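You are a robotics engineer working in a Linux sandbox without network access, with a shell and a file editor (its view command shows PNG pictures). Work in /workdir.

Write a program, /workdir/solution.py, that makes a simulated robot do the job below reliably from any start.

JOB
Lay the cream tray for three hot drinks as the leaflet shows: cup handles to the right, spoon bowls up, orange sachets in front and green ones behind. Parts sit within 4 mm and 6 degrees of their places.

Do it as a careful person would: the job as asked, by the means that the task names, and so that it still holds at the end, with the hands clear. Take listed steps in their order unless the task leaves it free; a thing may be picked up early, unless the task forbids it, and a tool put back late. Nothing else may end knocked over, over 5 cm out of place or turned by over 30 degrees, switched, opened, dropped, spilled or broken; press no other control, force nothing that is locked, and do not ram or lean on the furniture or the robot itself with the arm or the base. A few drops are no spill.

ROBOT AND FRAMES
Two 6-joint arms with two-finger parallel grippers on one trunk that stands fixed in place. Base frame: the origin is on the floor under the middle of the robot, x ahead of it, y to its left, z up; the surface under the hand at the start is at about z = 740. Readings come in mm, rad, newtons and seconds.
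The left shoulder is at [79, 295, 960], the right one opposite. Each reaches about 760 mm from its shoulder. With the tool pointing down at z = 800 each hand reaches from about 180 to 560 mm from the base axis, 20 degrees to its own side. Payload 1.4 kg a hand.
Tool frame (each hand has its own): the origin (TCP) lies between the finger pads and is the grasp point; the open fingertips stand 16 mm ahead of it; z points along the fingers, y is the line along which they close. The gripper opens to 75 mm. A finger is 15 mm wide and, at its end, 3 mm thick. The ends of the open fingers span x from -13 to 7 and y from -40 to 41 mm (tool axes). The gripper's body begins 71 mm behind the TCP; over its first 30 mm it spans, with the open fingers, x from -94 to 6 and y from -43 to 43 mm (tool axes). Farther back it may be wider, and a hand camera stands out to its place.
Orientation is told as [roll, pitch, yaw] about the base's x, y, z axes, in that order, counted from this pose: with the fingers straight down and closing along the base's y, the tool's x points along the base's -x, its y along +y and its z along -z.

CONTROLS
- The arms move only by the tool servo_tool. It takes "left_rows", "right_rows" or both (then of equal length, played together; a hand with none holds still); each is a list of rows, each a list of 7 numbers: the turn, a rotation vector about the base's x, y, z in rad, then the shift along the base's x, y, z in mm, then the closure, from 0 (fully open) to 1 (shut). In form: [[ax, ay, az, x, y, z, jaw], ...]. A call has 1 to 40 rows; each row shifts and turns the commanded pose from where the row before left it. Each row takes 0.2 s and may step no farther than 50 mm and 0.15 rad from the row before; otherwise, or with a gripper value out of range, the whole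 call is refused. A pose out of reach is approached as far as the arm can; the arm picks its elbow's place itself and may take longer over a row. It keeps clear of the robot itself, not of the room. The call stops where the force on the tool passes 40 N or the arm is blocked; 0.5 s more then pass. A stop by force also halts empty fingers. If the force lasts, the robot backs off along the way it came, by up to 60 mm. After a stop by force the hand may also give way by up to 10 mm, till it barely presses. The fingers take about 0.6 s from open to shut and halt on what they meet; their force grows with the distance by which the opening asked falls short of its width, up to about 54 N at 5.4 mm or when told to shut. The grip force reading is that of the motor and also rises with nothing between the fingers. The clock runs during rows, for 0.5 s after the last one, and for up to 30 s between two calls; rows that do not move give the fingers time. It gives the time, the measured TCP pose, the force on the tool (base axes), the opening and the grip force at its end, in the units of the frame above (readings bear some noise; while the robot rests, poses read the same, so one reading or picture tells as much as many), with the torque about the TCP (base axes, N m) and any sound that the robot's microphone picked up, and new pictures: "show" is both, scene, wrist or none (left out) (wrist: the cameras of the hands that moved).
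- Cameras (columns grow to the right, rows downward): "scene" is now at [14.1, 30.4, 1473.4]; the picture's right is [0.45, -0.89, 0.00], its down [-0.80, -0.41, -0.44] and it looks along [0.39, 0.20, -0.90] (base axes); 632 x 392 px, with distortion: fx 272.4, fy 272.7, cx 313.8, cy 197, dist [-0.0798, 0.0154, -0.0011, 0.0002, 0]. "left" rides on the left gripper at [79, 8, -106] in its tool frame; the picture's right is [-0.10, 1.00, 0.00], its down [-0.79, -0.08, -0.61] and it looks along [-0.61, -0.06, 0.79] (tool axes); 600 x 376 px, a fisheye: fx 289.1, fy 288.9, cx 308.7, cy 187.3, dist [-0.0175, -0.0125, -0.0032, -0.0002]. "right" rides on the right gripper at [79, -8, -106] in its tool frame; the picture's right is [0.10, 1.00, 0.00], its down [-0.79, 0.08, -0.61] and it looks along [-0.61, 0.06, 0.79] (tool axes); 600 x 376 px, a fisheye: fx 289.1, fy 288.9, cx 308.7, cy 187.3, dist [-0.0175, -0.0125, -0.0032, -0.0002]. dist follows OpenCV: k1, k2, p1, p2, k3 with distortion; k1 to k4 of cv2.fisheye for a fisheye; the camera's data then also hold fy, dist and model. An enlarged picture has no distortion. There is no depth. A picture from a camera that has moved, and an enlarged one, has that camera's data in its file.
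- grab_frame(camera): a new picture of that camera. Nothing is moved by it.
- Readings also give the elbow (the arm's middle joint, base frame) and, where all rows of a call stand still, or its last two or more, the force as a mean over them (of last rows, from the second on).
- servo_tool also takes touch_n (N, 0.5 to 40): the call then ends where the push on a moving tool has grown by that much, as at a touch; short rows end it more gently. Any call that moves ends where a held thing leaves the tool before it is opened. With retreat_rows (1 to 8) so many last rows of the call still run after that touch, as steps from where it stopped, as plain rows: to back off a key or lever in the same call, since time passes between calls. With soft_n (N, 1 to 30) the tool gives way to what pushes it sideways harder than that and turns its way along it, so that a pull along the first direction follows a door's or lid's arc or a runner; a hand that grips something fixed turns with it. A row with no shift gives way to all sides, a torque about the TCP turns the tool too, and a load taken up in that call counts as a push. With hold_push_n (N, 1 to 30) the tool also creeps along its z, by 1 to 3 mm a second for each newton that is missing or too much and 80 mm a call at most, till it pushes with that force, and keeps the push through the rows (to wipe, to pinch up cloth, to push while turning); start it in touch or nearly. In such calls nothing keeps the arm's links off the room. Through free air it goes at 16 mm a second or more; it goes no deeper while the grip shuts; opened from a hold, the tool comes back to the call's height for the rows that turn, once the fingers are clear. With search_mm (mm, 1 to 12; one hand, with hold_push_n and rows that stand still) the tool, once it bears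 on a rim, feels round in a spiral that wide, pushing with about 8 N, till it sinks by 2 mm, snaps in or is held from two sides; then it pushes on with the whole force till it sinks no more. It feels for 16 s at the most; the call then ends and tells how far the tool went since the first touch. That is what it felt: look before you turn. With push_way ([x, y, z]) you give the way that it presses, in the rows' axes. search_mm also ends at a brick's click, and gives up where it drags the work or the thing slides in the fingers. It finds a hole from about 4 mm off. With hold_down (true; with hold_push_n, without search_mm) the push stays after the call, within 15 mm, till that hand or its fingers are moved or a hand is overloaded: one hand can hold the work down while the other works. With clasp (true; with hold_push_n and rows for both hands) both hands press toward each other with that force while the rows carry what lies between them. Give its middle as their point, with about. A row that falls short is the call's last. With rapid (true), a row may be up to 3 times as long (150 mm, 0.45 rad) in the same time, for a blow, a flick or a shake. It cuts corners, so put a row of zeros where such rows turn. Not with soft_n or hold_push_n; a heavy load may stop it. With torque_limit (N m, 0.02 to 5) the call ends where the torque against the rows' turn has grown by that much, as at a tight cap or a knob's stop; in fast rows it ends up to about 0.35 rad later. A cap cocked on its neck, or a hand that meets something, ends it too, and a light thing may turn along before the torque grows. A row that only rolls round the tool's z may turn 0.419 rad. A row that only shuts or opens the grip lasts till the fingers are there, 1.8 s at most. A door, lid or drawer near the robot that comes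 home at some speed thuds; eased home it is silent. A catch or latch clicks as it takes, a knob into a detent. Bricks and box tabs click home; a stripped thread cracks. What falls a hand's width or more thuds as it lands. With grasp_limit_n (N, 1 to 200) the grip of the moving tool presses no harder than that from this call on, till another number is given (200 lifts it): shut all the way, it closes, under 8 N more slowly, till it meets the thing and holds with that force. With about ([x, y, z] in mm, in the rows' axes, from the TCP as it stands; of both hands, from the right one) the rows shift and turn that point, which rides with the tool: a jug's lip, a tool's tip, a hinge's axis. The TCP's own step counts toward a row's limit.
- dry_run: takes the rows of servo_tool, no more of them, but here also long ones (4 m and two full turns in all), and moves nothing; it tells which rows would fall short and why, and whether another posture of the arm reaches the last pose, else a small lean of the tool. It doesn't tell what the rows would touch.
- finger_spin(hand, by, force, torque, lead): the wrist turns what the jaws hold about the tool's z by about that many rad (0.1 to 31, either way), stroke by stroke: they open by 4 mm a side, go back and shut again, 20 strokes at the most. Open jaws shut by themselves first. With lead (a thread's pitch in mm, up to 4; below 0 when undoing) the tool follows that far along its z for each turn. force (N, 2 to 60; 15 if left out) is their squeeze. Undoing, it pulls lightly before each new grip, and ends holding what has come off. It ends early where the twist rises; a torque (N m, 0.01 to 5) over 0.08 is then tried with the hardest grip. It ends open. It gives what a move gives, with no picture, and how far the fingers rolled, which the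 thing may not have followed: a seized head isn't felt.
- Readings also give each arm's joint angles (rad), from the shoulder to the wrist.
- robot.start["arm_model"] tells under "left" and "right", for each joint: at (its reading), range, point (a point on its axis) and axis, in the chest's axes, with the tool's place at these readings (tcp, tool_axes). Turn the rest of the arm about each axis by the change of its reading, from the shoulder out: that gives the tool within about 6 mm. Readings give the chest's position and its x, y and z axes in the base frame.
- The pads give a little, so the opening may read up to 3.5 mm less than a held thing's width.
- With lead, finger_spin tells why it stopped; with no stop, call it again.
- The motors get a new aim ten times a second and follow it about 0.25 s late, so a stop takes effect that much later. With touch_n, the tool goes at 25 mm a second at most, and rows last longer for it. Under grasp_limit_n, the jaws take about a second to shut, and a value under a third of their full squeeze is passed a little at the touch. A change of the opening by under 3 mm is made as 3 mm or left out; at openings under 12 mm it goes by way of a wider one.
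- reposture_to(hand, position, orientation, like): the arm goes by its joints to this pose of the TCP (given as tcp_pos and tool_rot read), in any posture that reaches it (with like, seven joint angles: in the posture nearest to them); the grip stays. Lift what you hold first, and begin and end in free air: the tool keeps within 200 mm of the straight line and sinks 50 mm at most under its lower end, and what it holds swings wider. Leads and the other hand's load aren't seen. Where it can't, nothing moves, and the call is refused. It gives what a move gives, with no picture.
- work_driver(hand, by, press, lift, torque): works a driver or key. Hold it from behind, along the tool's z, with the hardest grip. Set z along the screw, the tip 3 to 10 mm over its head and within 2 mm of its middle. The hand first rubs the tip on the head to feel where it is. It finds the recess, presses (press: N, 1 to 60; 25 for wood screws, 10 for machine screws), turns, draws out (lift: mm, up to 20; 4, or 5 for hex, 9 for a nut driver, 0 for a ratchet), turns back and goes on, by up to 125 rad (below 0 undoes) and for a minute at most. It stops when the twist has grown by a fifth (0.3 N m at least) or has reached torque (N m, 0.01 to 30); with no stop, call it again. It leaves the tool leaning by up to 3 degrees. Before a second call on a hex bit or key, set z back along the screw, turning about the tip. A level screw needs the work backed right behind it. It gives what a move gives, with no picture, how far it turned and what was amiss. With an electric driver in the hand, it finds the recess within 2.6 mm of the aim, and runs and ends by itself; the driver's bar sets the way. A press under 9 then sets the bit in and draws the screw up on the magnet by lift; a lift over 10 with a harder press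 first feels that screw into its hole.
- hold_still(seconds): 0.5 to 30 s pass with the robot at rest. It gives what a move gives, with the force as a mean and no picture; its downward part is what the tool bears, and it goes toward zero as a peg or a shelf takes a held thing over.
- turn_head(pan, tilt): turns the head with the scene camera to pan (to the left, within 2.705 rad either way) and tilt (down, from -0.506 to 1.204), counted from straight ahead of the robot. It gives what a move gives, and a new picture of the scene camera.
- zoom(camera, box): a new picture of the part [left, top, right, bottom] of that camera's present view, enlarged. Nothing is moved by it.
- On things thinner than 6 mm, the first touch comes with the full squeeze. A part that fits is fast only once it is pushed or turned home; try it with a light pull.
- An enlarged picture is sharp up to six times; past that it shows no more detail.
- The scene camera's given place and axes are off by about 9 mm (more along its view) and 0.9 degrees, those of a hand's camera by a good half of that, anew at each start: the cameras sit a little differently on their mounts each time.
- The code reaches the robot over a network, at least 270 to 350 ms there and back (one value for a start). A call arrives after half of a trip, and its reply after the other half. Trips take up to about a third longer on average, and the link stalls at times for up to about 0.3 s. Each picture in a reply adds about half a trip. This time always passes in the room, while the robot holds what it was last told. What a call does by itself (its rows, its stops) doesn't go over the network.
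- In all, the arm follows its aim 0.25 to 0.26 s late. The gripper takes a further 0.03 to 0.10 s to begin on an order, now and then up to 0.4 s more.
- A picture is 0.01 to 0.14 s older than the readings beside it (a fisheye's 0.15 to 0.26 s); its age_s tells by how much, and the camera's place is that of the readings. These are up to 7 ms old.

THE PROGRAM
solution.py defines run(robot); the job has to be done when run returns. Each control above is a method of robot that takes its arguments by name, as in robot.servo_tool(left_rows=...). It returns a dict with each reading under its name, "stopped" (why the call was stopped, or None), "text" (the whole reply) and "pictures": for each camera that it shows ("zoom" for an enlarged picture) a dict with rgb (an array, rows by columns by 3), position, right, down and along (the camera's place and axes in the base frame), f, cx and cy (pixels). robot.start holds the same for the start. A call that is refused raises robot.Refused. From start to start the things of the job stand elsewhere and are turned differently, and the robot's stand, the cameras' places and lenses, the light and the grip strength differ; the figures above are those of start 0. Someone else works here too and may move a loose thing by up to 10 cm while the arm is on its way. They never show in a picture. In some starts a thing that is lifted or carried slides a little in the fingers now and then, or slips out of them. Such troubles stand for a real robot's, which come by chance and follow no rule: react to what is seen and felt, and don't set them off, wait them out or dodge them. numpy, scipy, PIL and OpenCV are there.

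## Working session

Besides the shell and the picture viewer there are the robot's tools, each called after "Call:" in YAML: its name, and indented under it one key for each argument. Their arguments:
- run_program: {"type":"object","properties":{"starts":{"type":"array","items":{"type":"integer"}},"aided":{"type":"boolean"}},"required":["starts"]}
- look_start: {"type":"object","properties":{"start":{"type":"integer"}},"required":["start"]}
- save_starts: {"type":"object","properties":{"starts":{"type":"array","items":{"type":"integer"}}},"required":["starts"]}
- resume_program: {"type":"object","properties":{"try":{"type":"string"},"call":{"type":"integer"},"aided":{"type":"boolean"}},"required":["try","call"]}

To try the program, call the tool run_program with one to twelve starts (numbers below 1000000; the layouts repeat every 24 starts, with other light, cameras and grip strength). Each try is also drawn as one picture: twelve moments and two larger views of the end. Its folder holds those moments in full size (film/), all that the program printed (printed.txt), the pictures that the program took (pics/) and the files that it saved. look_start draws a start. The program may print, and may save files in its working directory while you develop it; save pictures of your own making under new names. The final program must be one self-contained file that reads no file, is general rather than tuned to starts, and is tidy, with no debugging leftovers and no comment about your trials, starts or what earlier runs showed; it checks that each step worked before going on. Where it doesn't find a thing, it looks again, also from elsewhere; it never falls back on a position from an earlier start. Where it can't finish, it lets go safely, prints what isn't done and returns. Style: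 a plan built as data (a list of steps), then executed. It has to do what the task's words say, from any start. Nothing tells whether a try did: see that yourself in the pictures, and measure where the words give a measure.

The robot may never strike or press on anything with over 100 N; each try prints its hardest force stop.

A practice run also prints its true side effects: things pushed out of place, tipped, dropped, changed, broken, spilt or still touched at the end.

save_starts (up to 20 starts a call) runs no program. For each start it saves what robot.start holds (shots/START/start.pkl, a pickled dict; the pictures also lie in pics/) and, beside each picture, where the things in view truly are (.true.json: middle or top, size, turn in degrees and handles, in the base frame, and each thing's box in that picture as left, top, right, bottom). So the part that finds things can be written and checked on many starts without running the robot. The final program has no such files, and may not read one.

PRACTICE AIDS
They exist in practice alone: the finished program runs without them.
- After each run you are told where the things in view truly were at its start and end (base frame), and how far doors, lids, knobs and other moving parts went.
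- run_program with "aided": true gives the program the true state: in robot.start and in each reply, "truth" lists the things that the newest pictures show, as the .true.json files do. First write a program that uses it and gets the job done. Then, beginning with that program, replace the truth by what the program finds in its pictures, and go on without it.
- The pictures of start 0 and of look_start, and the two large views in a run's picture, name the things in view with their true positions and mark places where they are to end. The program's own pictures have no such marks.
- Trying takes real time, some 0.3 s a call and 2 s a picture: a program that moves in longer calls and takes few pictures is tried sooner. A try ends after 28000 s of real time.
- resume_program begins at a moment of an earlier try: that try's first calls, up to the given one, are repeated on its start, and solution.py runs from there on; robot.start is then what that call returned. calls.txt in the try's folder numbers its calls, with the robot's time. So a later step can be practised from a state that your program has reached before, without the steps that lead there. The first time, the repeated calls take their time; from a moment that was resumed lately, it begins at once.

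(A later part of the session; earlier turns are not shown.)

```bash
cd /workdir; cat src/h_run.py; cat dev/tail.py; cat dev/r_a.py
```

```text
# ------------------------------------------------------------------ the job

@dataclass(eq=False)
class Step:
    """Bring a thing of this name to a pose in the frame of its support."""
    name: str
    support: str
    pose: np.ndarray
    rim: float
    lift: float = 35.0
    period: float = 0.0


def make_plan():
    def on_tray(xy):
        return shift(*xy, TRAY.FLOOR)
    slots, drinks = slot_places(*TRAY.RACK), ("blue", "green", "red")
    rows = ("orange", "orange", "purple", "purple", "green", "green")
    return [*(Step(rows[i] + " sachet", "tray", on_tray(slots[i]), 33.4, 92, 360) for i in (5, 3, 1, 4, 2, 0)),
            Step("holder", "tray", on_tray(TRAY.HOLDER_RING), 6.2, period=120),
            *(Step("spoon", "holder", tube @ shift(z=HOLDER.FLOOR), HOLDER.TUBE_TOP - HOLDER.FLOOR, HOLDER.wall, 360) for tube in HOLDER.TUBES),
            *(Step(colour + " jar", "tray", on_tray(ring), 6.1) for colour, ring in TRAY.JAR_RINGS.items()),
            *(Step(colour + " lid", colour + " jar", shift(z=JAR.HEIGHT - LID.SEAT), LID.SEAT) for colour in TRAY.JAR_RINGS),
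            *(Step(colour + " saucer", "tray", on_tray(TRAY.SAUCER_RINGS[colour]), 2.1) for colour in drinks),
            *(Step(colour + " cup", colour + " saucer", upright(0, 0, SAUCER.WELL, -90), 2.7, 40, 360) for colour in drinks[::-1])]


INVENTORY = [("box", FULL_BOX, WHITE), ("stand", STAND, ANY),
             *((f"{colour} {kind}", shape, COLOURS[colour]) for kind, shape in (("cup", CUP), ("saucer", SAUCER))
               for colour in ("red", "green", "blue")),
             ("holder", HOLDER, BLACK),
             *((f"{colour} {kind}", shape, COLOURS[colour]) for kind, shape in (("jar", JAR), ("lid", LID))
               for colour in ("yellow", "white"))]


FINE, ALLOWED = (3.0, 4.5), (3.8, 5.7)        # mm and degrees: what is aimed at, and what will do in the end
MOST_MOVES = 9


class Job:
    """Works through a plan, always at the first step that the table does not show to be done."""

    def __init__(self, robot, plan):
        self.plan, self.arms = plan, [Arm(robot, "left"), Arm(robot, "right")]
        self.world = World(robot, self.arms)
        self.hands, self.moves, self.placings = Hands(self.world), Counter(), Counter()
        self.measured = []      # the things that have been measured since the last move
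        self.troubles = (Trouble, robot.Refused, ValueError)

    def named(self, name):
        return [thing for thing in self.world.things if thing.name == name and not thing.lost]

    def survey(self):
        """Find everything with the head's camera, calibrate the hands, and look with them for what is still missing."""
        world = self.world
        for arm in self.arms:
            arm.swing([PARKED[arm.name]])
        world.find_tray()
        views = world.overview()
        for entry in INVENTORY:
            world.search(world.expect(*entry), views)
            self.unpack()
        world.search(world.expect("leaflet", LEAFLET, ANY), [world.zoom(apply(world.tray.pose, [250, 0, 110]), 400)],
                     world.tray.pose[:2, 3] + [[120, -100], [300, 100]])
        for arm in self.arms:
            self.hands.calibrate(arm)

    def unpack(self):
        """Add the sachets and the spoons once the box and the stand are found."""
        for box in self.named("box"):
            if box.shape is FULL_BOX:
                self.world.find_sachets(box)
        for stand in self.named("stand"):
            if not any(thing.shape is SPOON for thing in self.world.things):
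                self.world.find_spoons(stand)

    def review(self):
        """Check that everything is where it is believed to be, and look for whatever is not."""
        world, views = self.world, self.world.overview()
        things = sorted((thing for thing in world.things if thing.shape is not LEAFLET), key=lambda thing: thing.level)
        for thing in things:
            if thing.lost or thing in [arm.held for arm in self.arms]:
                continue
            agreement = world.agreement(views, thing)
            if agreement < BORNE_OUT:
                agreement = world.agreement([world.close_up(thing)], thing)
            if agreement < BORNE_OUT:
                note("MOVED", thing.name, agreement)
                before = thing.local, thing.covariance, thing.support
                thing.lose()
                if not self.find(thing, views, max(BORNE_OUT, agreement + 0.2)) and agreement > 0.35:
                    thing.local, thing.covariance, thing.support = before
        for thing in things:
            if thing.lost and not thing.support and not self.find(thing, views) and not thing.shape.flat:
                self.hands.look_about(thing)
        self.unpack()

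    def find(self, thing, views, least=BORNE_OUT):
        world, spot = self.world, thing.last[:2, 3]
        places = [place for place in self.nests(thing) if norm(place.poses()[0][:2, 3] - spot) < 80]
        near = np.clip(spot + [[-140], [140]], *WORK_AREA)
        found = world.search_at(thing, places, least + 0.08) or not thing.shape.flat and any(
            world.search(thing, views, area, least) for area in (near, WORK_AREA))
        note("FOUND", thing.name, found, thing.pose[:3, 3], tilt_of(thing.pose), thing.last[:3, 3])
        return found

    def place(self, step):
        """The step's place, turned as the tray is; None if its support is not known."""
        for support in self.named(step.support):
            twist, period = yaw_of(self.world.tray.pose) - yaw_of(support.pose), support.shape.period
            rest = wrap(twist, period) if period else 0.0
            local = turn(Z, twist - rest) @ step.pose @ turn(Z, rest / 2)
            return Place(support, local, step.rim, step.lift, step.period, rest)
        return None

    def nests(self, thing):
        """The free places in which a thing of this shape can stand."""
        tray, kind = self.world.tray, thing.name.split()[-1]
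        places = [self.place(step) for step in self.plan if step.name.endswith(kind)]
        if thing.shape is SACHET:
            places += [Place(box, shift(x, y, BOX.FLOOR), 33.8, SACHET.lift, 360)
                       for box in self.named("box") for x, y in slot_places(0, 0)]
        elif thing.shape is SPOON:
            places = [replace(place, period=30) for place in places if place]
            places += [Place(stand, shift(x, 0, STAND.FLOOR), 41.5, SPOON.lift, 30)
                       for stand in self.named("stand") for x in STAND.HOLES]
        elif thing.shape is CUP:
            places = [replace(place, period=45) for place in places if place]
        elif thing.shape.tips:
            places += [Place(tray, shift(*ring, TRAY.FLOOR), 2.1) for ring in TRAY.SAUCER_RINGS.values()]
        others = [other for other in self.world.things if other.shape.tips and other is not thing]
        return [place for place in places if place and all(
            other is place.support or norm(other.pose[:3, 3] - place.poses()[0][:3, 3]) > 15 for other in others)]

    def occupant(self, step):
        place = self.place(step)
        return next((thing for thing in self.named(step.name) if place and place.holds(thing)), None)

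    def is_done(self, step, tolerance=None):
        thing = self.occupant(step)
        if thing is None:
            return False
        worth_refining = self.placings[step] < 2 and all(rider.shape.slim for rider in self.world.load(thing)[1:])
        return np.all(np.less(self.place(step).error(thing), tolerance or (FINE if worth_refining else ALLOWED)))

    def next_step(self):
        """The first step that is not done; one that is only not exact is passed over when it has had its moves."""
        for step in self.plan:
            thing = self.occupant(step)
            if self.is_done(step) or thing and self.moves[step] >= MOST_MOVES:
                continue
            if thing and thing not in self.measured:
                self.measure(thing)
            if not self.is_done(step):
                return step
        return None

    def measure(self, thing):
        """Measure a thing that has been placed, along with a loose thing that carries it."""
        thing = thing.support if thing.support and thing.support.shape.tips else thing
        self.world.measure(thing)
        self.measured += self.world.load(thing)

    def next_move(self, step):
        place, taken = self.place(step), [self.occupant(other) for other in self.plan]
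        things = [self.occupant(step)] if self.occupant(step) else [t for t in self.named(step.name) if t not in taken]
        if not place or not things:
            raise Trouble(f"the {step.name if place else step.support} cannot be found")
        moves = []
        for thing in things:
            stations = [nest for nest in self.nests(thing) if not nest.holds(thing)]
            if thing.shape is SPOON:
                stations = [replace(place, period=30)]
            moves.append(self.hands.planner.route(thing, place, stations))
        move = min(moves)
        if not np.isfinite(move.cost):
            raise Trouble(f"there is no way to bring the {step.name} to its place")
        note("route", move.thing.name, round(move.cost, 1), move.arm.name, move.goal is place, move.passed)
        move.final = move.goal is place
        return move

    def carry_out(self, step):
        """Make one move toward a step. A thing that is too crowded to be gripped is turned by what stands in it."""
        riders = [other for other in self.plan if other.support == step.name and self.occupant(other)]
        hands, move = self.hands, self.next_move(riders[-1] if len(riders) > 1 else step)
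        thing, self.measured = move.thing, []
        origin = next((nest for nest in self.nests(thing) if nest.holds(thing)), None) or Place(
            self.world.tray, inverse(self.world.tray.pose) @ thing.pose, 0.0, thing.lift, 15)
        try:
            hands.pick(move.arm, thing, move.grasp)
            arm = hands.hand_over(move.arm, move.goal) if move.passed else move.arm
            hands.put(arm, move.goal)
            self.placings[step] += move.final
            for arm in self.arms:
                hands.park(arm)
            self.measure(thing)
            if move.final and not self.is_done(step):
                hands.planner.shun(move)
        except self.troubles as trouble:
            note("TROUBLE", trouble)
            hands.planner.shun(move)
            self.recover(thing, move.goal, origin)

    def attempt(self, action, *arguments):
        """Whether the action runs without trouble."""
        try:
            action(*arguments)
        except self.troubles as trouble:
            note("TROUBLE again", trouble)
            return False
        return True

    def get_clear(self, shape):
        """Draw both hands back and park the empty ones. Returns the arm that still holds something, if one does."""
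        for _ in range(3):
            for arm in sorted(self.arms, key=lambda arm: bool(arm.held)):
                self.attempt(self.hands.withdraw, arm, shape)
            if all([self.attempt(self.hands.park, arm) for arm in self.arms]):
                break
        return next((arm for arm in self.arms if arm.held), None)

    def recover(self, thing, goal, origin):
        """Get the hands clear. If one still holds the thing, look about, and put it at its goal or else anywhere safe."""
        arm = self.get_clear(thing.shape)
        if arm:
            self.attempt(self.review)
        for place, anyhow in ((goal, False), (origin, False), *((nest, True) for nest in [origin, *self.nests(thing)])):
            if arm and not place.support.lost:
                self.attempt(self.hands.put, arm, place, anyhow)
                arm = self.get_clear(thing.shape)
        if arm:
            self.attempt(self.hands.let_down, arm)
            self.get_clear(thing.shape)
        if thing.support:
            self.measure(thing)

    def work(self):
        self.survey()
        while True:
            self.review()
            step = self.next_step()
            if step is None:
                for thing in filter(None, map(self.occupant, self.plan)):
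                    if thing not in self.measured:
                        self.measure(thing)
                step = self.next_step()
            if step is None or self.moves[step] >= MOST_MOVES:
                return
            self.moves[step] += 1
            note("=====", step.name, self.moves[step])
            if not self.attempt(self.carry_out, step):
                self.moves[step] += MOST_MOVES // 3


def run(robot):
    job = Job(robot, make_plan())
    note("job", job)
    try:
        job.work()
    except job.troubles as trouble:
        note("TROUBLE final", trouble)
        print("Stopped:", trouble)
    for step in job.plan:
        if not (job.world.tray and job.is_done(step, (4.0, 6.0))):
            print("Not done:", step.name, "on the", step.support)
    note("end", job)


import pickle, time, traceback, sys
np.set_printoptions(precision=1, suppress=True, linewidth=200, floatmode="fixed")
REC, DEV = [], dict(log=sys.stdout, truth={}, calls=0, clock=0, doubts=[], out=[], job=None, forces=[])
def say(*w): print(*[round(x, 2) if isinstance(x, float) else x for x in w], file=DEV["log"])
def fmt(v): return " ".join("%.1f" % x for x in v)
def short(t): return t.name[0] + t.name.split()[-1][:3]
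def true_local(thing):
    """true pose of the thing's box centre in the true tray frame: x y z yaw tilt"""
    T = DEV["truth"].get("list") or []
    tr = [x for x in T if "tray" in x["name"]]
    if not tr or not DEV["job"]: return ""
    F = inverse(upright(*tr[0]["centre"][:2], 749, tr[0]["yaw"] + 90)); mine = apply(inverse(DEV["job"].world.tray.pose), thing.middle)
    c = [x for x in T if thing.name in x["name"]]
    if not c: return ""
    x = min(c, key=lambda x: norm(apply(F, x["centre"]) - mine))
    return "TRUE " + fmt([*apply(F, x["centre"]), x["yaw"] - tr[0]["yaw"], x["tilt"]])
def believed(thing):
    T = inverse(DEV["job"].world.tray.pose) @ thing.pose
    return "mine " + fmt([*apply(T, thing.shape.middle), yaw_of(T), tilt_of(T)])
def note(*words):
    k = words[0]
    if k == "doubt":
        DEV["doubts"].append(words[1:]); return
    if DEV["doubts"]:
        say("doubts", *[f"{n[0]}{n.split()[-1][:3]} {q:.2f}/{s:.0f}" for n, q, s in DEV["doubts"] if q < 0.62]); DEV["doubts"].clear()
    if k == "look":
        _, arm, fit, things, n = words
        say(f"L{len(REC)+1:03d}{'!'*(n-1)} c{DEV['calls']} cam[{fmt(fit.x[:6])}]", *[f"{short(t)} {fit.support(t):.2f}/{fit.seen(t):.0f} [{fmt(d)}]" for t, d in zip(things, fit.x[6:].reshape(-1, 6))],
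            *[f"tray {fit.support(t):.2f}/{fit.seen(t):.0f}" for t in fit.tally if t.name == "tray"])
    elif k == "job": DEV["job"] = words[1]
    elif k == "end": dump(words[1], "end")
    elif k == "measure":
        _, t, fit, att = words; i = 1; say(f"measure L{len(REC)+1:03d}", t.name, f"{fit.support(t):.2f}/{fit.seen(t):.0f} #{[a[1] for a in att].index(fit)} {att[0][0]:.2f}", believed(t), true_local(t))
    elif k == "placed":
        _, place, t = words; e = place.error(t); say("placed", t.name, "%.1f/%.1f" % e, believed(t), true_local(t)); DEV["out"].append("%s %.1f/%.1f" % (short(t), *e))
    elif k == "  lower":
        s = words[-1].support
        say(*words[:-1], *([believed(s), true_local(s)] if s.shape is HOLDER else []))
    elif k == "=====":
        if len(REC) and not DEV.get("surveyed"): DEV["surveyed"] = 1; dump(DEV["job"], "survey")
        say(*words, "call", DEV["calls"], "clock", DEV["clock"], "cpu", round(time.process_time()))
    elif k.startswith("TROUBLE"):
        tb = traceback.extract_tb(words[1].__traceback__)
        say(k, repr(words[1]), "call", DEV["calls"], *[f"{f.name}:{f.lineno}" for f in tb]); DEV["out"].append(f"<{words[1]}>")
    elif k not in ("sighting", "purple", "green", "orange") or DEV.get("surveyed"):
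        say(*words)
        if k in ("MOVED", "FOUND"): DEV["out"].append(f"<{k} {words[1]} {words[2] if k == 'FOUND' else ''}>")
def record(world, view, extra, loose, poses):
    old = [t.local for t in loose]
    for t, T in sorted(zip(loose, poses), key=lambda e: e[0].level): t.pose = T
    ims = []
    for v in [view, *extra]:
        im = np.ascontiguousarray((255 * (v.rgb[..., ::-1] / 255) ** .75).astype(np.uint8))
        im = cv2.resize(im, None, fx=1.5, fy=1.5, interpolation=cv2.INTER_CUBIC)
        for t in loose:
            e = world.outline(v, t)
            if len(e) == 0: continue
            uv, n = edge_pixels(v, e.moved(t.pose)); gap, st = find_edges(v, uv, n, e.kind, 1.5)
            for u, g, k in zip(uv, gap, st):
                cv2.circle(im, tuple(np.round(((u + .5) * 1.5 - .5) * 16).astype(int)), 16, (255, 0, 255) if abs(g) < 1 and k > .02 else (0, 255, 255), -1, cv2.LINE_AA, 4)
        ims.append(im)
    for t, T in zip(loose, old): t.local = T
    REC.append(0)
    for k, im in enumerate(ims): cv2.imwrite(f"look{len(REC):03d}{'abcd'[k]}.jpg", im, [cv2.IMWRITE_JPEG_QUALITY, 88])
def dump(job, name):
    W = job.world; np.save("forces.npy", np.array(DEV["forces"]))
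    if W.scene is None: return
    pickle.dump(dict(things=[(t.name, type(t.shape).__name__, t.colour, t.pose, t.covariance) for t in W.things], scene=W.scene.pose, whites={(k.name if k else None): v for k, v in W.whites.items()},
                     supports=[W.things.index(t.support) if t.support else None for t in W.things],
                     arms=[(a.errors, a.covariance, a.q) for a in W.arms]), open(name + ".pkl", "wb"))
class Spy:
    def __init__(self, robot): self.robot, self.start, self.Refused = robot, robot.start, robot.Refused
    def __getattr__(self, name):
        def call(**k):
            DEV["calls"] += 1
            r = getattr(self.robot, name)(**k)
            if r.get("truth") and any("tray" in x["name"] for x in r["truth"]): DEV["truth"]["list"] = r["truth"]
            DEV["clock"] = r.get("clock", DEV["clock"])
            for h in ("left", "right"):
                if name == "servo_tool" and h + "_rows" in k:
                    q = r[h + "_joint angles"]; DEV["forces"].append((DEV["calls"], h == "left", *q, *r[h + "_wrist_force"]))
            extra = [l for l in r.get("text", "").splitlines() if any(w in l.lower() for w in ("sound", "heard", "thud", "click"))]
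            if extra: say("  SOUND", DEV["calls"], *extra)
            return r
        return call

real_run = run
def run(robot):
    global make_plan
    DEV["log"] = open("log.txt", "w", buffering=1)
    if "ONLY" in globals():
        full = make_plan(); make_plan = lambda: [s for s in full if any(w in s.name for w in ONLY)]
    try:
        real_run(Spy(robot))
    except Exception:
        traceback.print_exc(file=DEV["log"]); print("CRASH", traceback.format_exc()[-400:])
    print("; ".join(DEV["out"]), "calls", DEV["calls"], "clock", DEV["clock"])
```

```bash
cd /workdir; cat src/e_world.py
```

```text
# ------------------------------------------------------------------ what the robot knows of its table

WORK_AREA = np.array([[180.0, -580.0], [820.0, 880.0]])
ROBOT_PLATE = block(0, 0, 180, 432, 800, 866)
HEAD_POSES = ((0.3, 1.0), (0.1, 0.9), (0.6, 0.9))      # pan and tilt
NOWHERE = shift(z=-3000)
HEAD_CAMERA_SPREAD = (9, 9, 12, 1, 1, 1)
STEADY = (1e-3,) * 6
FOUND, FOUND_LEVEL = (10, 10, 4, 8, 8, 8), (8, 8, 0.3, 0.1, 0.1, 5)
TRAY_DRIFT = (0.5, 0.5, 1e-3, 1e-3, 1e-3, 0.15)
SEEN_FROM_AFAR = (2.5, 2.5, 2.0, 1.0, 1.0, 2.0)
SLIDING = np.array([1, 0, 1, 0, 1, 0])      # the ways in which a thing can slide between the fingers
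SEEN_WELL, SEEN_IN_PART, BORNE_OUT = 25, 18, 0.5
CREAM = np.array([1.0, 0.98, 0.88])


def spread(deviations):
    return np.diag(np.square(deviations, dtype=float))


def shaded(points, eye, spheres):
    """Which of the points lie behind one of the spheres; those round the eye itself do not count."""
    ranges = np.linalg.norm(points - eye, axis=1, keepdims=True)
    centres, radii = spheres[:, :3] - eye, spheres[:, 3]
    distances = np.linalg.norm(centres, axis=1)
    ahead = (points - eye) / ranges @ centres.T
    crossed = (distances ** 2 - ahead ** 2 < radii ** 2) & (ahead > 0) & (ahead < ranges + radii)
    return crossed[:, distances > radii + 15].any(1)


@dataclass(eq=False)
class Thing:
    """A thing whose pose is kept in the frame of its support, so that it moves along with that."""
    name: str
    shape: Shape
    colour: int = ANY
    local: np.ndarray = None
    covariance: np.ndarray = None
    support: "Thing" = None
    last: np.ndarray = None     # its pose when it was lost

    @property
    def lost(self):
        return self.pose[2, 3] < 0

    @property
    def lift(self):
        """How far it has to be lifted to be clear of all that stands round it."""
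        return max(self.shape.lift, self.support.shape.wall if self.support else 0)

    @property
    def frame(self):
        return self.support.pose if self.support else np.eye(4)

    @property
    def pose(self):
        return self.frame @ self.local

    @pose.setter
    def pose(self, T):
        self.local = inverse(self.frame) @ T

    @property
    def level(self):
        return self.support.level + 1 if self.support else 0

    @property
    def solids(self):
        return [solid.moved(self.pose) for solid in self.shape.solids]

    @property
    def middle(self):
        return apply(self.pose, self.shape.middle)

    def put(self, T, deviations, support=None):
        self.support, self.covariance = support, spread(deviations)
        self.pose = T

    def lose(self):
        self.last = self.pose
        self.put(NOWHERE, FOUND)

    def seen(self, T, covariance, doubt=STEADY):
        """Take in a fitted pose; a round thing keeps its turn."""
        if not self.shape.period:
            T = T @ turn(Z, yaw_of(self.pose) - yaw_of(T))
        self.pose, self.covariance = T, covariance + spread(self.shape.drift) + spread(doubt)
        if not self.shape.flat and tilt_of(T) < 3.0:
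            self.pose = upright(*self.middle - self.shape.middle, yaw_of(T))
            keep = np.array([1, 1, 1, 0.3, 0.3, 1])
            self.covariance = self.covariance * np.outer(keep, keep)


class World:
    """The things on the table, placed in the frame of the head camera, and the ways to look at them."""

    def __init__(self, robot, arms):
        self.robot, self.arms, self.things = robot, arms, []
        self.scene = self.tray = None
        self.whites = {}

    def other(self, arm):
        return self.arms[arm is self.arms[0]]

    def load(self, thing):
        """The thing, if there is one, and all that stands on it."""
        return [thing, *(other for other in self.things if other.support is thing)] if thing else []

    def solids(self, but=()):
        return [ROBOT_PLATE] + [solid for thing in self.things if thing not in but for solid in thing.solids]

    def hidden(self, view, points, thing=None):
        """Which of the points lie behind another thing or behind the robot."""
        eye = view.pose[:3, 3]
        hidden = np.zeros(len(points), bool)
        for solid in self.solids(but=[thing]):
            hidden |= solid.hides(points, eye, 0.3)
        for arm in self.arms:
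            own = arm is view.arm
            hidden |= shaded(points, eye, arm.spheres(view.pose @ inverse(arm.mount) if own else None) + [0, 0, 0, 2 - own])
        return hidden

    def outline(self, view, thing):
        edges = thing.shape.edges(apply(inverse(thing.pose), view.pose[:3, 3]), thing.colour)
        edges = edges[view.shows(view.pixels(apply(thing.pose, edges.at)))]
        return edges[~self.hidden(view, apply(thing.pose, edges.at), thing)]

    def fit(self, views, things, reaches, landmarks=(), camera=spread(STEADY), start=None):
        """Fit the first view's camera, with this covariance, and the things to the pictures; landmarks stay put.

        A thing in the hand that took the first view moves with the camera, and within the fingers.
        """
        eye, origin, arm = views[0], views[0].pose, views[0].arm
        poses, frames = [thing.pose for thing in things], [inverse(thing.frame) for thing in things]

        def assume(x):
            eye.pose = nudged(origin, x[:6])
            for thing, T, frame, delta in zip(things, poses, frames, x[6:].reshape(-1, 6)):
                if arm and thing is arm.held:
                    thing.local = eye.pose @ inverse(arm.mount) @ nudged(np.eye(4), delta) @ arm.first_grip
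                else:
                    thing.local = frame @ nudged(T, delta)
        prior = block_diag(camera, *[thing.covariance for thing in things])
        start = None if start is None else np.pad(start, (0, len(prior) - len(start)))
        return fit_edges(list(product(views, [*things, *landmarks])), self.outline, assume, prior, reaches, start)

    def balance(self, view):
        """Learn from the tray's cream floor how white looks to this camera."""
        points = apply(self.tray.pose, [(x, y, TRAY.FLOOR) for x in range(-105, 20, 15) for y in range(-180, 181, 15)])
        points = points[view.shows(view.pixels(points)) & ~self.hidden(view, points, self.tray)]
        if len(points) > 20:
            white = np.median(view.sample(view.pixels(points)), axis=0) / CREAM
            overexposed = white[0] > 250
            self.whites[view.arm] = np.full(3, white.max()) if overexposed else white

    def colours(self, view, pixels):
        return view.sample(pixels) / self.whites.get(view.arm, 200.0)

    def colour_seen(self, view, thing):
        """How much of what lies just within the thing's outline has its colour."""
        edges = self.outline(view, thing)
        edges = edges[edges.kind == thing.colour].moved(thing.pose)
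        if thing.colour == ANY or len(edges) < 5:
            return 1.0
        uv, normal = edge_pixels(view, edges)
        scale = view.focal[0] / norm(thing.middle - view.pose[:3, 3])
        return colour_share(self.colours(view, uv - normal * max(1.8 * scale, 1.5)), thing.colour)

    def zoom(self, point, radius):
        """An enlarged picture of the head camera round a point."""
        scene = self.scene
        middle = scene.pixels(point)
        half = min(radius / norm(point - scene.pose[:3, 3]) * scene.focal[0], scene.height / 2)
        middle = np.clip(middle, half, np.array([scene.width, scene.height]) - half)
        box = [float(v) for v in (*middle - half, *middle + half)]
        return View(self.robot.zoom(camera="scene", box=box)["pictures"]["zoom"], scene.pose)

    def close_up(self, thing):
        return self.zoom(thing.middle, max(1.15 * thing.shape.radius, 165))

    def overview(self):
        return [self.zoom(np.array([400.0, y, MAT]), 440) for y in (480, -150)]

    def open_ground(self, view, thing):
        """A picture that is 1 where nothing that is known stands in the way."""
        v, u = np.mgrid[:view.height:6, :view.width:6]
        rays = view.rays(np.c_[u.ravel(), v.ravel()]) @ view.pose[:3, :3].T
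        points = view.pose[:3, 3] + rays * (MAT + 22 - view.pose[2, 3]) / np.minimum(rays[:, 2:], -0.05)
        free = ~self.hidden(view, points, thing).reshape(v.shape)
        return cv2.resize(free.astype(np.float32), (view.width, view.height))

    def sightings(self, view, thing, area, rests):
        """Poses within the area at which the thing's outline would suit the picture, with their merits."""
        shape, ground, found = thing.shape, self.open_ground(view, thing), []
        distance = norm(view.pose[:3, 3] - [*np.mean(area, axis=0), MAT])
        step, cell = 4.0, 4.0 * np.clip(distance // 16, 12, 50)
        axis = np.arange(-cell / 2 - step, cell / 2 + step + 0.1, step)
        shifts = np.stack(np.meshgrid(axis, axis, [0]), -1).reshape(-1, 3)
        blur = round(float(np.clip(2.0 * view.focal[0] / distance, 1.2, 3.0)), 1)
        for x, y in product(*[np.arange(low + cell / 2, high + cell / 2, cell) for low, high in area.T]):
            if view.shows(view.pixels(shifts[::7] + [x, y, MAT])).mean() < 0.2:
                continue
            for rest in rests:
                T = shift(x, y, MAT) @ rest
                edges = shape.body(apply(inverse(T), view.pose[:3, 3]), thing.colour).thinned(shape.samples).moved(T)
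                if not len(edges):
                    continue
                uv = view.pixels(edges.at[:, None] + shifts)
                shown = view.sample(uv, ground) * view.shows(uv)
                normal = edge_pixels(view, edges)[1]
                merit = edge_merit(view, uv, normal, edges.kind, blur)
                merit = edges.weight @ (merit * shown) / np.maximum(edges.weight @ shown, 0.65 * edges.weight.sum())
                peaks = np.flatnonzero((maximum_filter(merit.reshape(len(axis), -1), 5).ravel() == merit) & (merit > 0.05))
                coloured = edges.kind == thing.colour
                if thing.colour != ANY and coloured.any() and len(peaks):
                    within = (uv[:, peaks] - 2 * blur * normal[:, None])[coloured].swapaxes(0, 1)
                    merit[peaks] *= 0.2 + np.minimum(colour_share(self.colours(view, within), thing.colour), 0.6)
                found += [(merit[i], view, pose(shifts[i]) @ T) for i in peaks]
        return found

    def face(self, view, thing):
        """Turn a round thing so that its handle or its tubes suit the picture."""
        trials = []
        for yaw in np.arange(0, thing.shape.period, 4.0):
            T = thing.pose @ turn(Z, yaw)
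            marks = thing.shape.marks(apply(inverse(T), view.pose[:3, 3]), thing.colour)
            if marks is None:
                return
            if len(marks):
                uv, normal = edge_pixels(view, marks.moved(T))
                merit = edge_merit(view, uv[:, None], normal, marks.kind, 1.2)[:, 0] * view.shows(uv)
                trials.append((merit.sum() / (len(marks) + 10), yaw))
        if trials:
            thing.pose = thing.pose @ turn(Z, max(trials)[1])

    def quality(self, view, thing, fit):
        return fit.support(thing) * min(1, fit.seen(thing) / SEEN_WELL, 2.5 * self.colour_seen(view, thing))

    def pin_down(self, view, thing):
        """Fit a thing whose pose is known only roughly, from several beginnings. Returns how good the best fit is."""
        rough, best = thing.pose, (0.0, thing.pose, thing.covariance)
        doubt = spread(FOUND if thing.shape.tips else FOUND_LEVEL)
        beginnings = [(0, 0, 0, 0, 0), (4, 0, 0, 0, 0), (-4, 0, 0, 0, 0), (0, 4, 0, 0, 0), (0, -4, 0, 0, 0)]
        if thing.shape.tips:
            beginnings += [(0, 0, 0, 11, 0), (0, 0, 0, -11, 0), (0, 0, 0, 0, 11), (0, 0, 0, 0, -11)]
        for delta in beginnings:
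            thing.pose, thing.covariance = rough, doubt
            start = nudged(pose(thing.middle), [*delta, 0]) @ inverse(pose(thing.middle)) @ rough
            self.fit([view], [thing], WIDE[:3], start=np.r_[np.zeros(6), difference(start, rough)])
            self.face(view, thing)
            fit = self.fit([view], [thing], WIDE[1:])
            merit = self.quality(view, thing, fit)
            if merit > best[0]:
                best = merit, thing.pose, fit.covariance[6:, 6:]
            if merit > 0.85:
                break
        thing.pose, thing.covariance = best[1:]
        return best[0]

    def candidates(self, thing, views, area, rests):
        """The few likeliest poses of the thing, each with the view that shows it."""
        thing.pose = NOWHERE
        others, chosen = self.solids(but=[thing]), []
        found = sorted((s for view in views for s in self.sightings(view, thing, area, rests)), key=lambda s: -s[0])
        for merit, view, T in found:
            core = apply(T, thing.shape.middle)
            if len(chosen) == 4 or merit < 0.6 * found[0][0] and chosen:
                break
            if all(solid.distance(core) > 0 for solid in others) and all(norm(core - c) > 25 for c, _, _ in chosen):
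                chosen.append((core, view, T))
        return [candidate[1:] for candidate in chosen]

    def search(self, thing, views, area=WORK_AREA, least=BORNE_OUT):
        """Look for a lost thing all over the area. Returns whether it was found with at least this quality."""
        best = least, NOWHERE, thing.covariance
        for view, T in (c for rests in thing.shape.rests for c in self.candidates(thing, views, area, rests)):
            thing.pose = T
            quality = self.pin_down(view if view.arm else self.close_up(thing), thing)
            note("sighting", thing.name, T[:3, 3], 0, round(quality, 2))
            best = max(best, (quality, thing.pose, thing.covariance), key=lambda b: b[0])
            if quality > 0.7:
                break
        thing.pose = best[1]
        if not thing.lost:
            thing.seen(best[1], best[2], SEEN_FROM_AFAR if thing.shape.tips else np.multiply(SEEN_FROM_AFAR, [1, 1, 1, .1, .1, .3]))
        return not thing.lost

    def search_at(self, thing, places, least):
        """Look for a lost thing at these places. Returns whether it was found with at least this quality."""
        best = least, NOWHERE, None
        for place in places:
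            T = min(place.poses(), key=lambda T: norm(difference(T, thing.last)[3:]))
            thing.put(T, (3, 3, 0.5, 3, 3, 8), place.support)
            view = self.close_up(thing)
            self.face(view, thing)
            quality = self.quality(view, thing, self.fit([view], [thing], WIDE))
            note("  sought at", thing.name, T[:3, 3], quality)
            best = max(best, (quality, thing.pose, place.support), key=lambda b: b[0])
        thing.put(best[1], SEEN_FROM_AFAR, best[2])
        return not thing.lost

    def agreement(self, views, thing):
        """How well the head's pictures bear out the pose that the thing is believed to have; 1 if they do not show it."""
        view, before = max(views, key=lambda view: len(self.outline(view, thing))), (thing.local, thing.covariance)
        thing.covariance = spread((2, 2, 1, 1, 1, 2) if thing.shape.tips else (1, 1, 0.3, 0.1, 0.1, 0.3))
        fit = self.fit([view], [thing], NEAR)
        thing.local, thing.covariance = before
        note("doubt", thing.name, fit.support(thing), fit.seen(thing))
        return fit.support(thing) if fit.seen(thing) >= SEEN_WELL else 1.0

    def measure(self, thing):
        """Fit a thing that stands in its place, and what stands on it, to a close picture of the head camera."""
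        view = self.zoom(thing.middle, 125)
        for each in self.load(thing):
            before, attempts = (each.local, each.covariance), []
            for wobble in [np.eye(4), *each.shape.wobbles]:
                each.local, each.covariance = before[0] @ wobble, spread(each.shape.settling)
                fit = self.fit([view], [each], WIDE[1:])
                attempts.append((fit.support(each) - 2 * bool(attempts) / max(fit.seen(each), 1), fit, each.pose))
            _, fit, T = max(attempts, key=lambda attempt: attempt[0])
            each.local, each.covariance = before
            if fit.seen(each) >= SEEN_IN_PART and fit.support(each) > BORNE_OUT:
                each.seen(T, fit.covariance[6:, 6:])
            note("measure", each, fit, attempts)
        record(self, view, [], self.load(thing), [each.pose for each in self.load(thing)])

    def find_tray(self):
        """Find the tray, and by it the true pose of the head camera."""
        tray = Thing("tray", TRAY)
        for pan, tilt in HEAD_POSES:
            self.scene = View(self.robot.turn_head(pan=pan, tilt=tilt)["pictures"]["scene"])
            views = self.overview()
            for _, T in (c for rests in TRAY.rests for c in self.candidates(tray, views, WORK_AREA, rests)):
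                tray.put(T, (30, 30, 0.1, 0.02, 0.02, 4))
                view = self.close_up(tray)
                fit = self.fit([view], [tray], VERY_WIDE + WIDE, camera=spread(HEAD_CAMERA_SPREAD))
                if fit.support(tray) > 0.6:
                    self.scene.pose, self.tray = view.pose, tray
                    tray.covariance = spread(TRAY_DRIFT)
                    self.things.append(tray)
                    self.balance(view)
                    return
        raise Trouble("the tray is not in view")

    def expect(self, name, shape, colour):
        """A thing that is yet to be found."""
        self.things.append(Thing(name, shape, colour, self.tray.pose))
        self.things[-1].lose()
        return self.things[-1]

    def add(self, name, shape, support, local):
        thing = Thing(name, shape, ANY, local, spread((1.5, 1.5, 0.2, 0.5, 1.5, 1.5)), support)
        self.things.append(thing)
        return thing

    def find_sachets(self, box):
        """Read the colour that stands in each slot of the supply box."""
        box.shape = BOX
        sachets = [self.add("sachet", SACHET, box, shift(x, y, BOX.FLOOR)) for x, y in slot_places(0, 0)]
        view = self.close_up(box)
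        band = np.array([(-3, y, z) for y in np.linspace(-25, 25, 11) for z in (72, 75, 78)])
        for sachet in sachets:
            seen = self.colours(view, view.pixels(apply(sachet.pose, band)))
            colour = max(("orange", "purple", "green"), key=lambda name: colour_share(seen, COLOURS[name]))
            sachet.name, sachet.colour = colour + " sachet", COLOURS[colour]
            note(colour, colour_share(seen, sachet.colour))
        self.fit([view], [box, *sachets], WIDE[1:])

    def find_spoons(self, stand):
        spoons = [self.add("spoon", SPOON, stand, shift(x, 0, STAND.FLOOR)) for x in STAND.HOLES]
        self.fit([self.close_up(stand)], [stand, *spoons], WIDE[1:])

    def hand_view(self, arm):
        picture = arm.play_rows([], show="wrist")["pictures"][arm.name]
        return View(picture, arm.tool @ arm.mount, arm)

    def look_at_fingers(self, view):
        """Learn how the camera sits on the hand. Returns whether the picture shows that."""
        arm = view.arm
        fingers, mount = Thing("fingers", Fingers(arm.width), local=np.eye(4)), arm.mount
        edges, fits = fingers.shape.body(None, ANY), []

        def assume(x):
            view.pose = nudged(mount, x)
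        for depth in (0, 6, -6, 12, -12, 18, -18, 24, -24):
            start = np.r_[depth * mount[:3, 2], 0, 0, 0]
            assume(start)
            start[:3] -= 0.42 * mount[:3, :2] @ best_shift(view, edges, 36)
            fits.append(fit_edges([(view, fingers)], lambda *_: edges, assume, arm.covariance[MOUNT, MOUNT], WIDE, start))
            if fits[-1].support(fingers) > 0.85:
                break
        fit = max(fits, key=lambda fit: fit.support(fingers))
        note("fingers", fit.x, len(fits), fit.support(fingers))
        if fit.support(fingers) > 0.7:
            arm.learn(np.eye(len(arm.errors))[MOUNT], fit.x, fit.covariance)
        view.pose = arm.tool @ arm.mount
        return fit.support(fingers) > 0.7

    def look(self, arm, things=(), helpers=(), extra=(), view=None):
        """Fit the hand, these things and what it holds to a picture of its camera and any of the head's.

        Helpers are fitted too but need not show. Returns the things that the pictures do not bear out; unless there
        are none, nothing is learnt.
        """
        view, tray = view or self.hand_view(arm), self.tray
        things = [*things, *([arm.held] if arm.held else [])]
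        loose = [*things, *helpers, tray]
        camera, jacobian = arm.camera_belief()
        doubt = jacobian @ arm.covariance @ jacobian.T
        before, attempts = [(thing.local, thing.covariance) for thing in loose], []
        for boldly in (False, True):
            view.pose, start = camera, np.zeros(6 + 6 * len(loose))
            tray.covariance = spread(TRAY_DRIFT if extra else STEADY)
            if arm.held:
                arm.held.covariance = spread(arm.held.shape.play)
                start[6 * len(things):6 * len(things) + 6] = difference(arm.grip @ inverse(arm.first_grip), np.eye(4))
            if boldly:
                self.guess_shifts([view, *extra], things, start)
            fit = self.fit([view, *extra], loose, VERY_WIDE if boldly else WIDE, camera=doubt, start=start)
            supports = {thing: fit.support(thing) for thing in (*things, tray) if fit.seen(thing) >= (200 if thing is tray else 10)}
            known = list(supports.values()) or [0]
            attempts.append((np.mean(known) - 0.05 * boldly, fit, supports, view.pose, [thing.pose for thing in loose]))
            for thing, state in zip(loose, before):
                thing.local, thing.covariance = state
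            if min(known) > 0.65:
                break
        _, fit, supports, view.pose, poses = max(attempts, key=lambda attempt: attempt[0])
        note("look", arm, fit, things, len(attempts))
        record(self, view, extra, loose, poses)
        missed = [thing for thing, support in supports.items() if support < 0.42]
        if missed:
            return missed
        for i, (thing, T) in sorted(enumerate(zip(loose, poses), 1), key=lambda entry: entry[1][0].level):
            part = slice(6 * i, 6 * i + 6)
            if thing is arm.held:
                arm.grip = arm.mount @ inverse(view.pose) @ T
                if extra or norm(fit.x[part] / thing.shape.play) > 3:
                    arm.first_grip = nudged(np.eye(4), fit.x[part] * (SLIDING if thing.shape.flat else 1)) @ arm.first_grip
            elif thing in supports or fit.support(thing) > BORNE_OUT:
                thing.seen(T, fit.covariance[part, part])
        arm.learn(jacobian, fit.x[:6], fit.covariance[:6, :6])
        return []

    def guess_shifts(self, views, things, start):
        """Where a fit from the believed poses fails, begin it from the best shift of each outline in the pictures."""
        arm, moves = views[0].arm, {}
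        for i, thing in sorted(enumerate([self.tray, *things]), key=lambda entry: entry[1].level):
            view, edges = max(((view, self.outline(view, thing)) for view in views[:None if i else 1]), key=lambda v: len(v[1]))
            if len(edges) < (10 if i else 80):
                continue
            edges = edges.moved(thing.pose)
            middle, centre = view.pixels(edges.at).mean(0), edges.at.mean(0)
            seen, expected = view.rays([middle + best_shift(view, edges, 22 if i else 40), middle]) @ view.pose[:3, :3].T
            seen = rotvec_matrix(start[3:6] * DEG * (view is views[0])) @ seen
            move = norm(centre - view.pose[:3, 3]) * (seen - expected) - moves.get(thing.support, 0)
            if i == 0:
                start[3:6] = np.cross(seen, expected) / DEG
            elif thing is arm.held:
                start[6 * i:6 * i + 3] += move @ arm.tool[:3, :3] * SLIDING[:3]
                thing.covariance = spread(thing.shape.play * (1 + 3 * SLIDING if thing.shape.flat else np.full(6, 3)))
            elif thing.shape.flat and thing.support:
                start[6 * i + 3:6 * i + 6] = np.clip(np.cross(Z, move) / max(centre[2] - thing.pose[2, 3], 40) / DEG, -8, 8)
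                thing.covariance = thing.covariance + 4 * spread(thing.shape.settling)
            else:
                start[6 * i:6 * i + 3] = moves[thing] = move
                thing.covariance = thing.covariance + spread((6, 6, 2, 3, 3, 4) if thing.shape.tips else (6, 6, 0, 0, 0, 2))
```

```bash
cd /workdir; cat dev/ss.py; python3 dev/ss.py '030_*' | head -150
```

```text
import sys,glob,re,numpy as np
# spoon story: per move: route, then for the moved spoon: placed(yaw err mine) / measured mine / true
N=np.array([[91.3,148.7,0],[62.8,132.2,-120],[62.8,165.2,120]]);E=[]
w=lambda a,p=360:(a+p/2)%p-p/2
for r in sorted(glob.glob('/workdir/runs/'+sys.argv[1])):
    out=[];cur=None
    for l in open(r+'/log.txt'):
        f=l.split()
        if l.startswith('route'): out.append(f"\n  {f[1][0]}{f[-3][0]}{f[-4]}{'S'*(f[-2]!='True')}{'H'*(f[-1]=='True')}") if f[1] in('spoon','holder') else 0;cur=None
        if l.startswith('  lead'): out.append(f'lead{float(f[1]):+.0f}')
        if l.startswith('TROUBLE'): out.append('<'+l[8:70].strip()+'>')
        if (l.startswith('placed') or l.startswith('measure')) and ('spoon' in l or 'holder' in l):
            m=np.array(l.split('mine')[1].split()[:5],float);t=np.array(l.split('TRUE')[1].split(),float) if 'TRUE' in l else m*np.nan
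            if 'holder' in l:
                if l[0]=='m': out.append(f"H{w(m[3],120):+.0f}/{w(t[3],120):+.0f}")
                continue
            k=np.linalg.norm(N[:,:2]-m[:2],axis=1).argmin()
            if np.linalg.norm(N[k,:2]-m[:2])>15: continue
            if np.linalg.norm(t[:2]-m[:2])>8: t=t*np.nan
            if l[0]=='p': cur=k;out.append(f"{'BRL'[k]}:{w(m[3]-N[k,2]):+.0f}")
            else:
                E.append((k,w(m[3]-t[3]),m[4]-t[4],*(m[:2]-t[:2])))
                if k==cur or len(sys.argv)>2: out.append(f"{'brl'[k]}[{np.linalg.norm(m[:2]-N[k,:2]):.1f}/{np.linalg.norm(t[:2]-N[k,:2]):.1f} y{w(m[3]-N[k,2]):+.0f}/{w(t[3]-N[k,2]):+.0f} t{m[4]:.0f}/{t[4]:.0f}]")
    print(r.split('_')[-1],*out)
E=np.array(E)
for k in range(3): e=E[E[:,0]==k][:,1:];print('BRL'[k],len(e),np.nanmean(e,0).round(1),np.nanstd(e,0).round(1))
start72 
  hl8.5 H-1/-1 
  sr14.0H B:-1 H-3/-3 b[2.5/3.2 y-6/-3 t1/0] 
  sl0.3 lead+3 B:-3 H-5/-3 b[4.3/4.1 y-5/-2 t2/2] 
  hl0.0 H+0/+0 
  sl1.2 B:-3 H-0/+0 b[2.1/2.1 y-4/+0 t1/1] 
  sl22.2S R:-62 H-0/-1 r[1.6/0.8 y-62/-60 t0/0] 
  sl3.5 R:+3 H+0/+0 r[0.9/0.8 y+3/+2 t2/2] 
  sr22.6H L:+3 H+4/+3 l[1.1/2.0 y+6/+7 t1/3] 
  sl5.0 lead-4 R:+2 H+5/+5 r[3.5/3.1 y+3/+2 t2/2] 
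  sl1.2 lead-5 L:+1 H+2/+1 l[2.6/3.0 y+2/+2 t2/3]
start73 
  hl4.9 H-4/-4 
  sr21.2H lead+4 B:-4 H-5/-5 b[4.8/3.7 y-5/-1 t3/4] 
  hl0.0 H+1/+0 
  sl6.9 B:-0 H+2/+1 b[4.6/3.3 y-2/+2 t3/4] 
  sr44.2SH lead-2 R:+148 H+1/+1 r[1.2/0.8 y+149/+150 t0/0] 
  sl9.2 R:-2 H+1/+1 r[1.0/1.4 y-2/-4 t0/0] 
  sr20.3H L:+0 H+1/+1 l[2.1/2.2 y+0/+1 t1/2] <again Trouble('there is no way to bring the spoon to its place> <again Trouble('there is no way to bring the spoon to its place>
start74 
  hl1.5 H+1/+0 
  sr15.3H B:+0 H+1/+0 b[1.4/0.8 y-4/-1 t0/0] 
  sl0.4 B:-2 H+1/+1 b[1.9/1.7 y-4/-1 t0/0] 
  sr27.7SH R:-61 H+1/+1 r[2.3/1.4 y-63/-60 t0/0] 
  sl3.9 R:+3 H+2/+1 r[1.9/1.7 y+3/+2 t1/0] 
  sr21.3H lead-2 L:+4 H+6/+5 l[4.0/3.8 y+6/+6 t0/0] 
  sl4.3 lead-7 L:-2 H+3/+2 l[1.7/2.9 y-1/-2 t1/2] 
  sl5.8 lead-3 R:+4 H+3/+3 r[1.4/1.8 y+3/+4 t0/0]
start79 
  hl4.1 H+5/+5 
  hl0.0 H-2/-1 
  sr14.4H lead+2 B:-1 H-3/-2 b[1.9/1.4 y-6/-1 t2/2] 
  sl0.3 lead+3 B:+1 H+1/+1 b[2.7/2.3 y-2/+1 t1/0] 
  sl18.1S R:+150 H+1/+1 r[2.3/1.1 y+179/+152 t0/1] 
  sl0.3 B:+0 H+1/+1 b[2.6/2.3 y-2/+2 t1/0] 
  sl1.5 R:-0 H+1/+1 r[1.5/0.1 y+0/+0 t1/0] 
  sl13.8 L:-3 H+4/+4 l[5.1/6.8 y+0/+1 t4/4] 
  sl1.7 lead-4 L:+0 H+3/+2 l[1.4/3.3 y-1/-1 t1/0]
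start80 
  hl2.7 H-1/-1 
  sr16.3H B:+0 H-1/-2 b[2.9/2.6 y-2/+0 t2/3] 
  sr32.0SH R:+120 H-1/-1 r[4.0/4.9 y+120/+114 t2/5] 
  sl1.1 R:+0 H+0/-2 r[2.0/2.8 y+1/+0 t0/0] 
  sl1.0 B:+0 H-0/-1 b[0.9/0.4 y-1/+2 t0/0] 
  sr23.2H L:-2 H-1/-3 l[1.8/2.8 y-1/+1 t1/2] 
  sl3.2 B:-5 H-3/-3 b[0.9/0.8 y-6/-2 t0/0] 
  sl6.0 lead+3 R:+3 H+1/+0 r[0.2/0.3 y+3/+1 t0/0]
start82 
  hl4.2 H-3/-3 
  sr17.7H lead+3 B:+1 H-1/-2 b[4.9/4.4 y-2/+1 t3/4] 
  sl2.1 B:-3 H-2/-3 b[1.0/1.5 y-5/-2 t1/1] 
  sr31.6SH lead+2 R:-62 H-2/-3 r[6.5/6.8 y-62/-61 t4/5] 
  sl3.0 lead+2 B:-1 H-3/-4 b[2.3/2.9 y-2/-1 t2/2] 
  sl6.0 lead+3 R:+0 H-0/-2 r[0.5/0.8 y+2/+0 t1/1] 
  sr23.7H L:-2 H+5/+4 l[2.0/2.9 y+0/-2 t0/0] 
  sl0.3 lead-5 L:-1 H+0/+0 l[0.4/1.4 y-1/+1 t1/2] 
  sl9.7 B:-6 H-1/+1 b[5.0/4.5 y-7/-4 t5/5] 
  sl2.1 B:-1 H+2/+1 b[2.5/2.3 y-2/+0 t0/0] 
  sl1.5 lead-2 R:+3 H+0/-1 r[1.7/2.0 y+4/+4 t1/0]
start84 
  hl4.9 H+2/+2 
  sr18.6H lead-2 B:-10 H+4/+4 b[4.6/4.7 y-12/-10 t3/4] 
  sl2.7 lead-4 B:+3 H+5/+5 b[2.6/2.6 y+2/+5 t2/3] 
  hl0.0 H-1/-1 
  sr15.0H R:-0 H-0/+0 r[3.4/2.5 y-1/+0 t2/3] 
  sr16.3H L:+0 H-1/+0 l[2.8/1.2 y-1/+2 t1/2]
start85 
  hl1.9 H+1/+1 
  sr23.2H B:-3 H+2/+2 b[5.4/5.5 y-4/+0 t4/6] 
  sl8.0 lead-2 B:+1 H+1/+1 b[6.1/5.3 y-1/+1 t4/5] 
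  sl8.8 B:-7 H-0/+0 b[6.1/5.3 y-6/-1 t4/6] 
  sl11.4 B:-1 H+1/+0 b[4.5/5.3 y-2/-1 t3/3] 
  sr40.4SH R:-90 H-1/+0 r[2.5/3.3 y-92/-90 t1/2] 
  sl25.3S R:-57 H+1/+0 r[5.5/6.8 y-57/-59 t3/5] 
  sl4.0 R:-0 H+1/+0 r[2.1/3.8 y+0/+1 t0/0] 
  sr22.6H L:-2 H+1/+0 l[1.7/2.5 y+1/-1 t1/3]
start86 
  hl4.1 H+2/+2 
  sr26.2H lead-2 B:-1 H+1/+1 b[1.6/1.3 y-1/-1 t2/4] 
  sr15.2H R:+0 H+1/+0 r[0.7/1.4 y+0/+2 t0/0] 
  sr22.5H L:-1 H+3/+4 l[6.1/6.1 y-1/+2 t4/4] 
  sl21.6 lead-3 B:-1 H+3/+4 b[5.2/3.5 y-2/+1 t4/5] 
  sl9.4 lead-3 R:+1 H+4/+4 r[1.8/2.2 y-0/+1 t1/1] 
  sl5.6 lead-4 L:-1 H+1/+1 l[1.4/2.0 y+0/-1 t1/0] 
  sl12.9 B:+1 H-0/+0 b[2.5/1.8 y-0/-1 t3/3]
start91 
  hl7.2 H+1/+0 
  sr19.7H B:+0 H+4/+3 b[5.4/3.8 y+3/+1 t3/5] 
  sl7.0 lead-4 B:-8 H+1/+0 b[5.4/3.0 y-8/-3 t3/5] 
  sl6.3 B:-2 H+1/+0 b[4.9/3.0 y-3/-1 t3/4] 
  sr37.5SH R:-57 H+2/+1 r[4.6/3.7 y-59/-57 t4/5] 
  sl9.0 lead-2 R:-3 H-0/-1 r[1.3/1.4 y+11/+8 t2/3] 
  sl11.2 R:+1 H+1/+0 r[1.3/1.4 y+2/+1 t0/0] 
  sl8.8 B:-1 H+2/+1 b[5.3/3.7 y-1/+2 t4/6] 
  sl12.6 lead-2 B:+2 H+2/+1 b[4.4/3.8 y+2/+3 t2/5] 
  sl3.8 lead-2 R:+2 H+3/+3 r[1.0/0.9 y+2/+0 t2/2] 
  sr19.9H lead-3 L:-1 H+5/+4 l[5.0/5.6 y+1/+0 t4/4] 
  sl3.7 lead-5 L:-0 H+1/+0 l[1.6/2.9 y+0/+0 t0/0] 
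  sl20.2 B:+0 H-0/-1 b[4.0/3.2 y-0/+0 t3/4]
start93 
  hl9.1 H+2/+1 
  sr13.9H lead-2 B:-0 H+0/+1 b[1.8/1.7 y-3/+1 t0/0] 
  sl23.4S R:-60 H+1/+0 r[2.6/1.2 y-59/-59 t0/0] 
  sl4.4 R:+1 H+2/+1 r[2.1/1.7 y+2/+1 t1/0] 
  sr17.0H L:-1 H+6/+5 l[1.8/3.3 y+1/-2 t1/2] 
  sl1.1 lead-6 L:+3 H+4/+4 l[2.1/2.5 y+3/+3 t1/0]
start94 
  hl3.1 H-2/-2 
  sr15.8H lead+2 B:-3 H-2/-2 b[3.5/2.9 y-4/-4 t2/3] 
  sr32.8SH lead+2 R:-94 H-4/-3 r[2.8/2.2 y-93/-95 t3/4] 
  sl8.1 lead+3 R:-2 H-2/-1 r[4.2/4.3 y-2/-5 t2/2] 
  sr18.8H lead+2 L:-3 H+2/+1 l[2.5/2.9 y+2/-3 t1/0] 
  sl7.0 lead-2 B:-0 H+2/+2 b[3.6/3.3 y-2/-1 t2/2] 
  sl3.5 lead-3 R:+3 H+5/+1 r[1.1/2.0 y+5/+3 t1/0] 
  sl2.4 lead-5 L:-3 H-2/-3 l[2.2/3.6 y-2/-2 t1/1] 
  sl6.3 lead+3 B:+1 H+0/-2 b[2.1/1.7 y-0/-1 t0/0]
B 91 [-3.3 -0.4 -0.2  0.2] [2.9 1.1 1.1 0.6]
R 64 [ 0.8 -0.2  0.8  0.4] [6.3 1.  1.1 0.6]
L 34 [ 0.3 -0.1  0.1 -0.8] [1.8 0.8 0.9 0.5]
```

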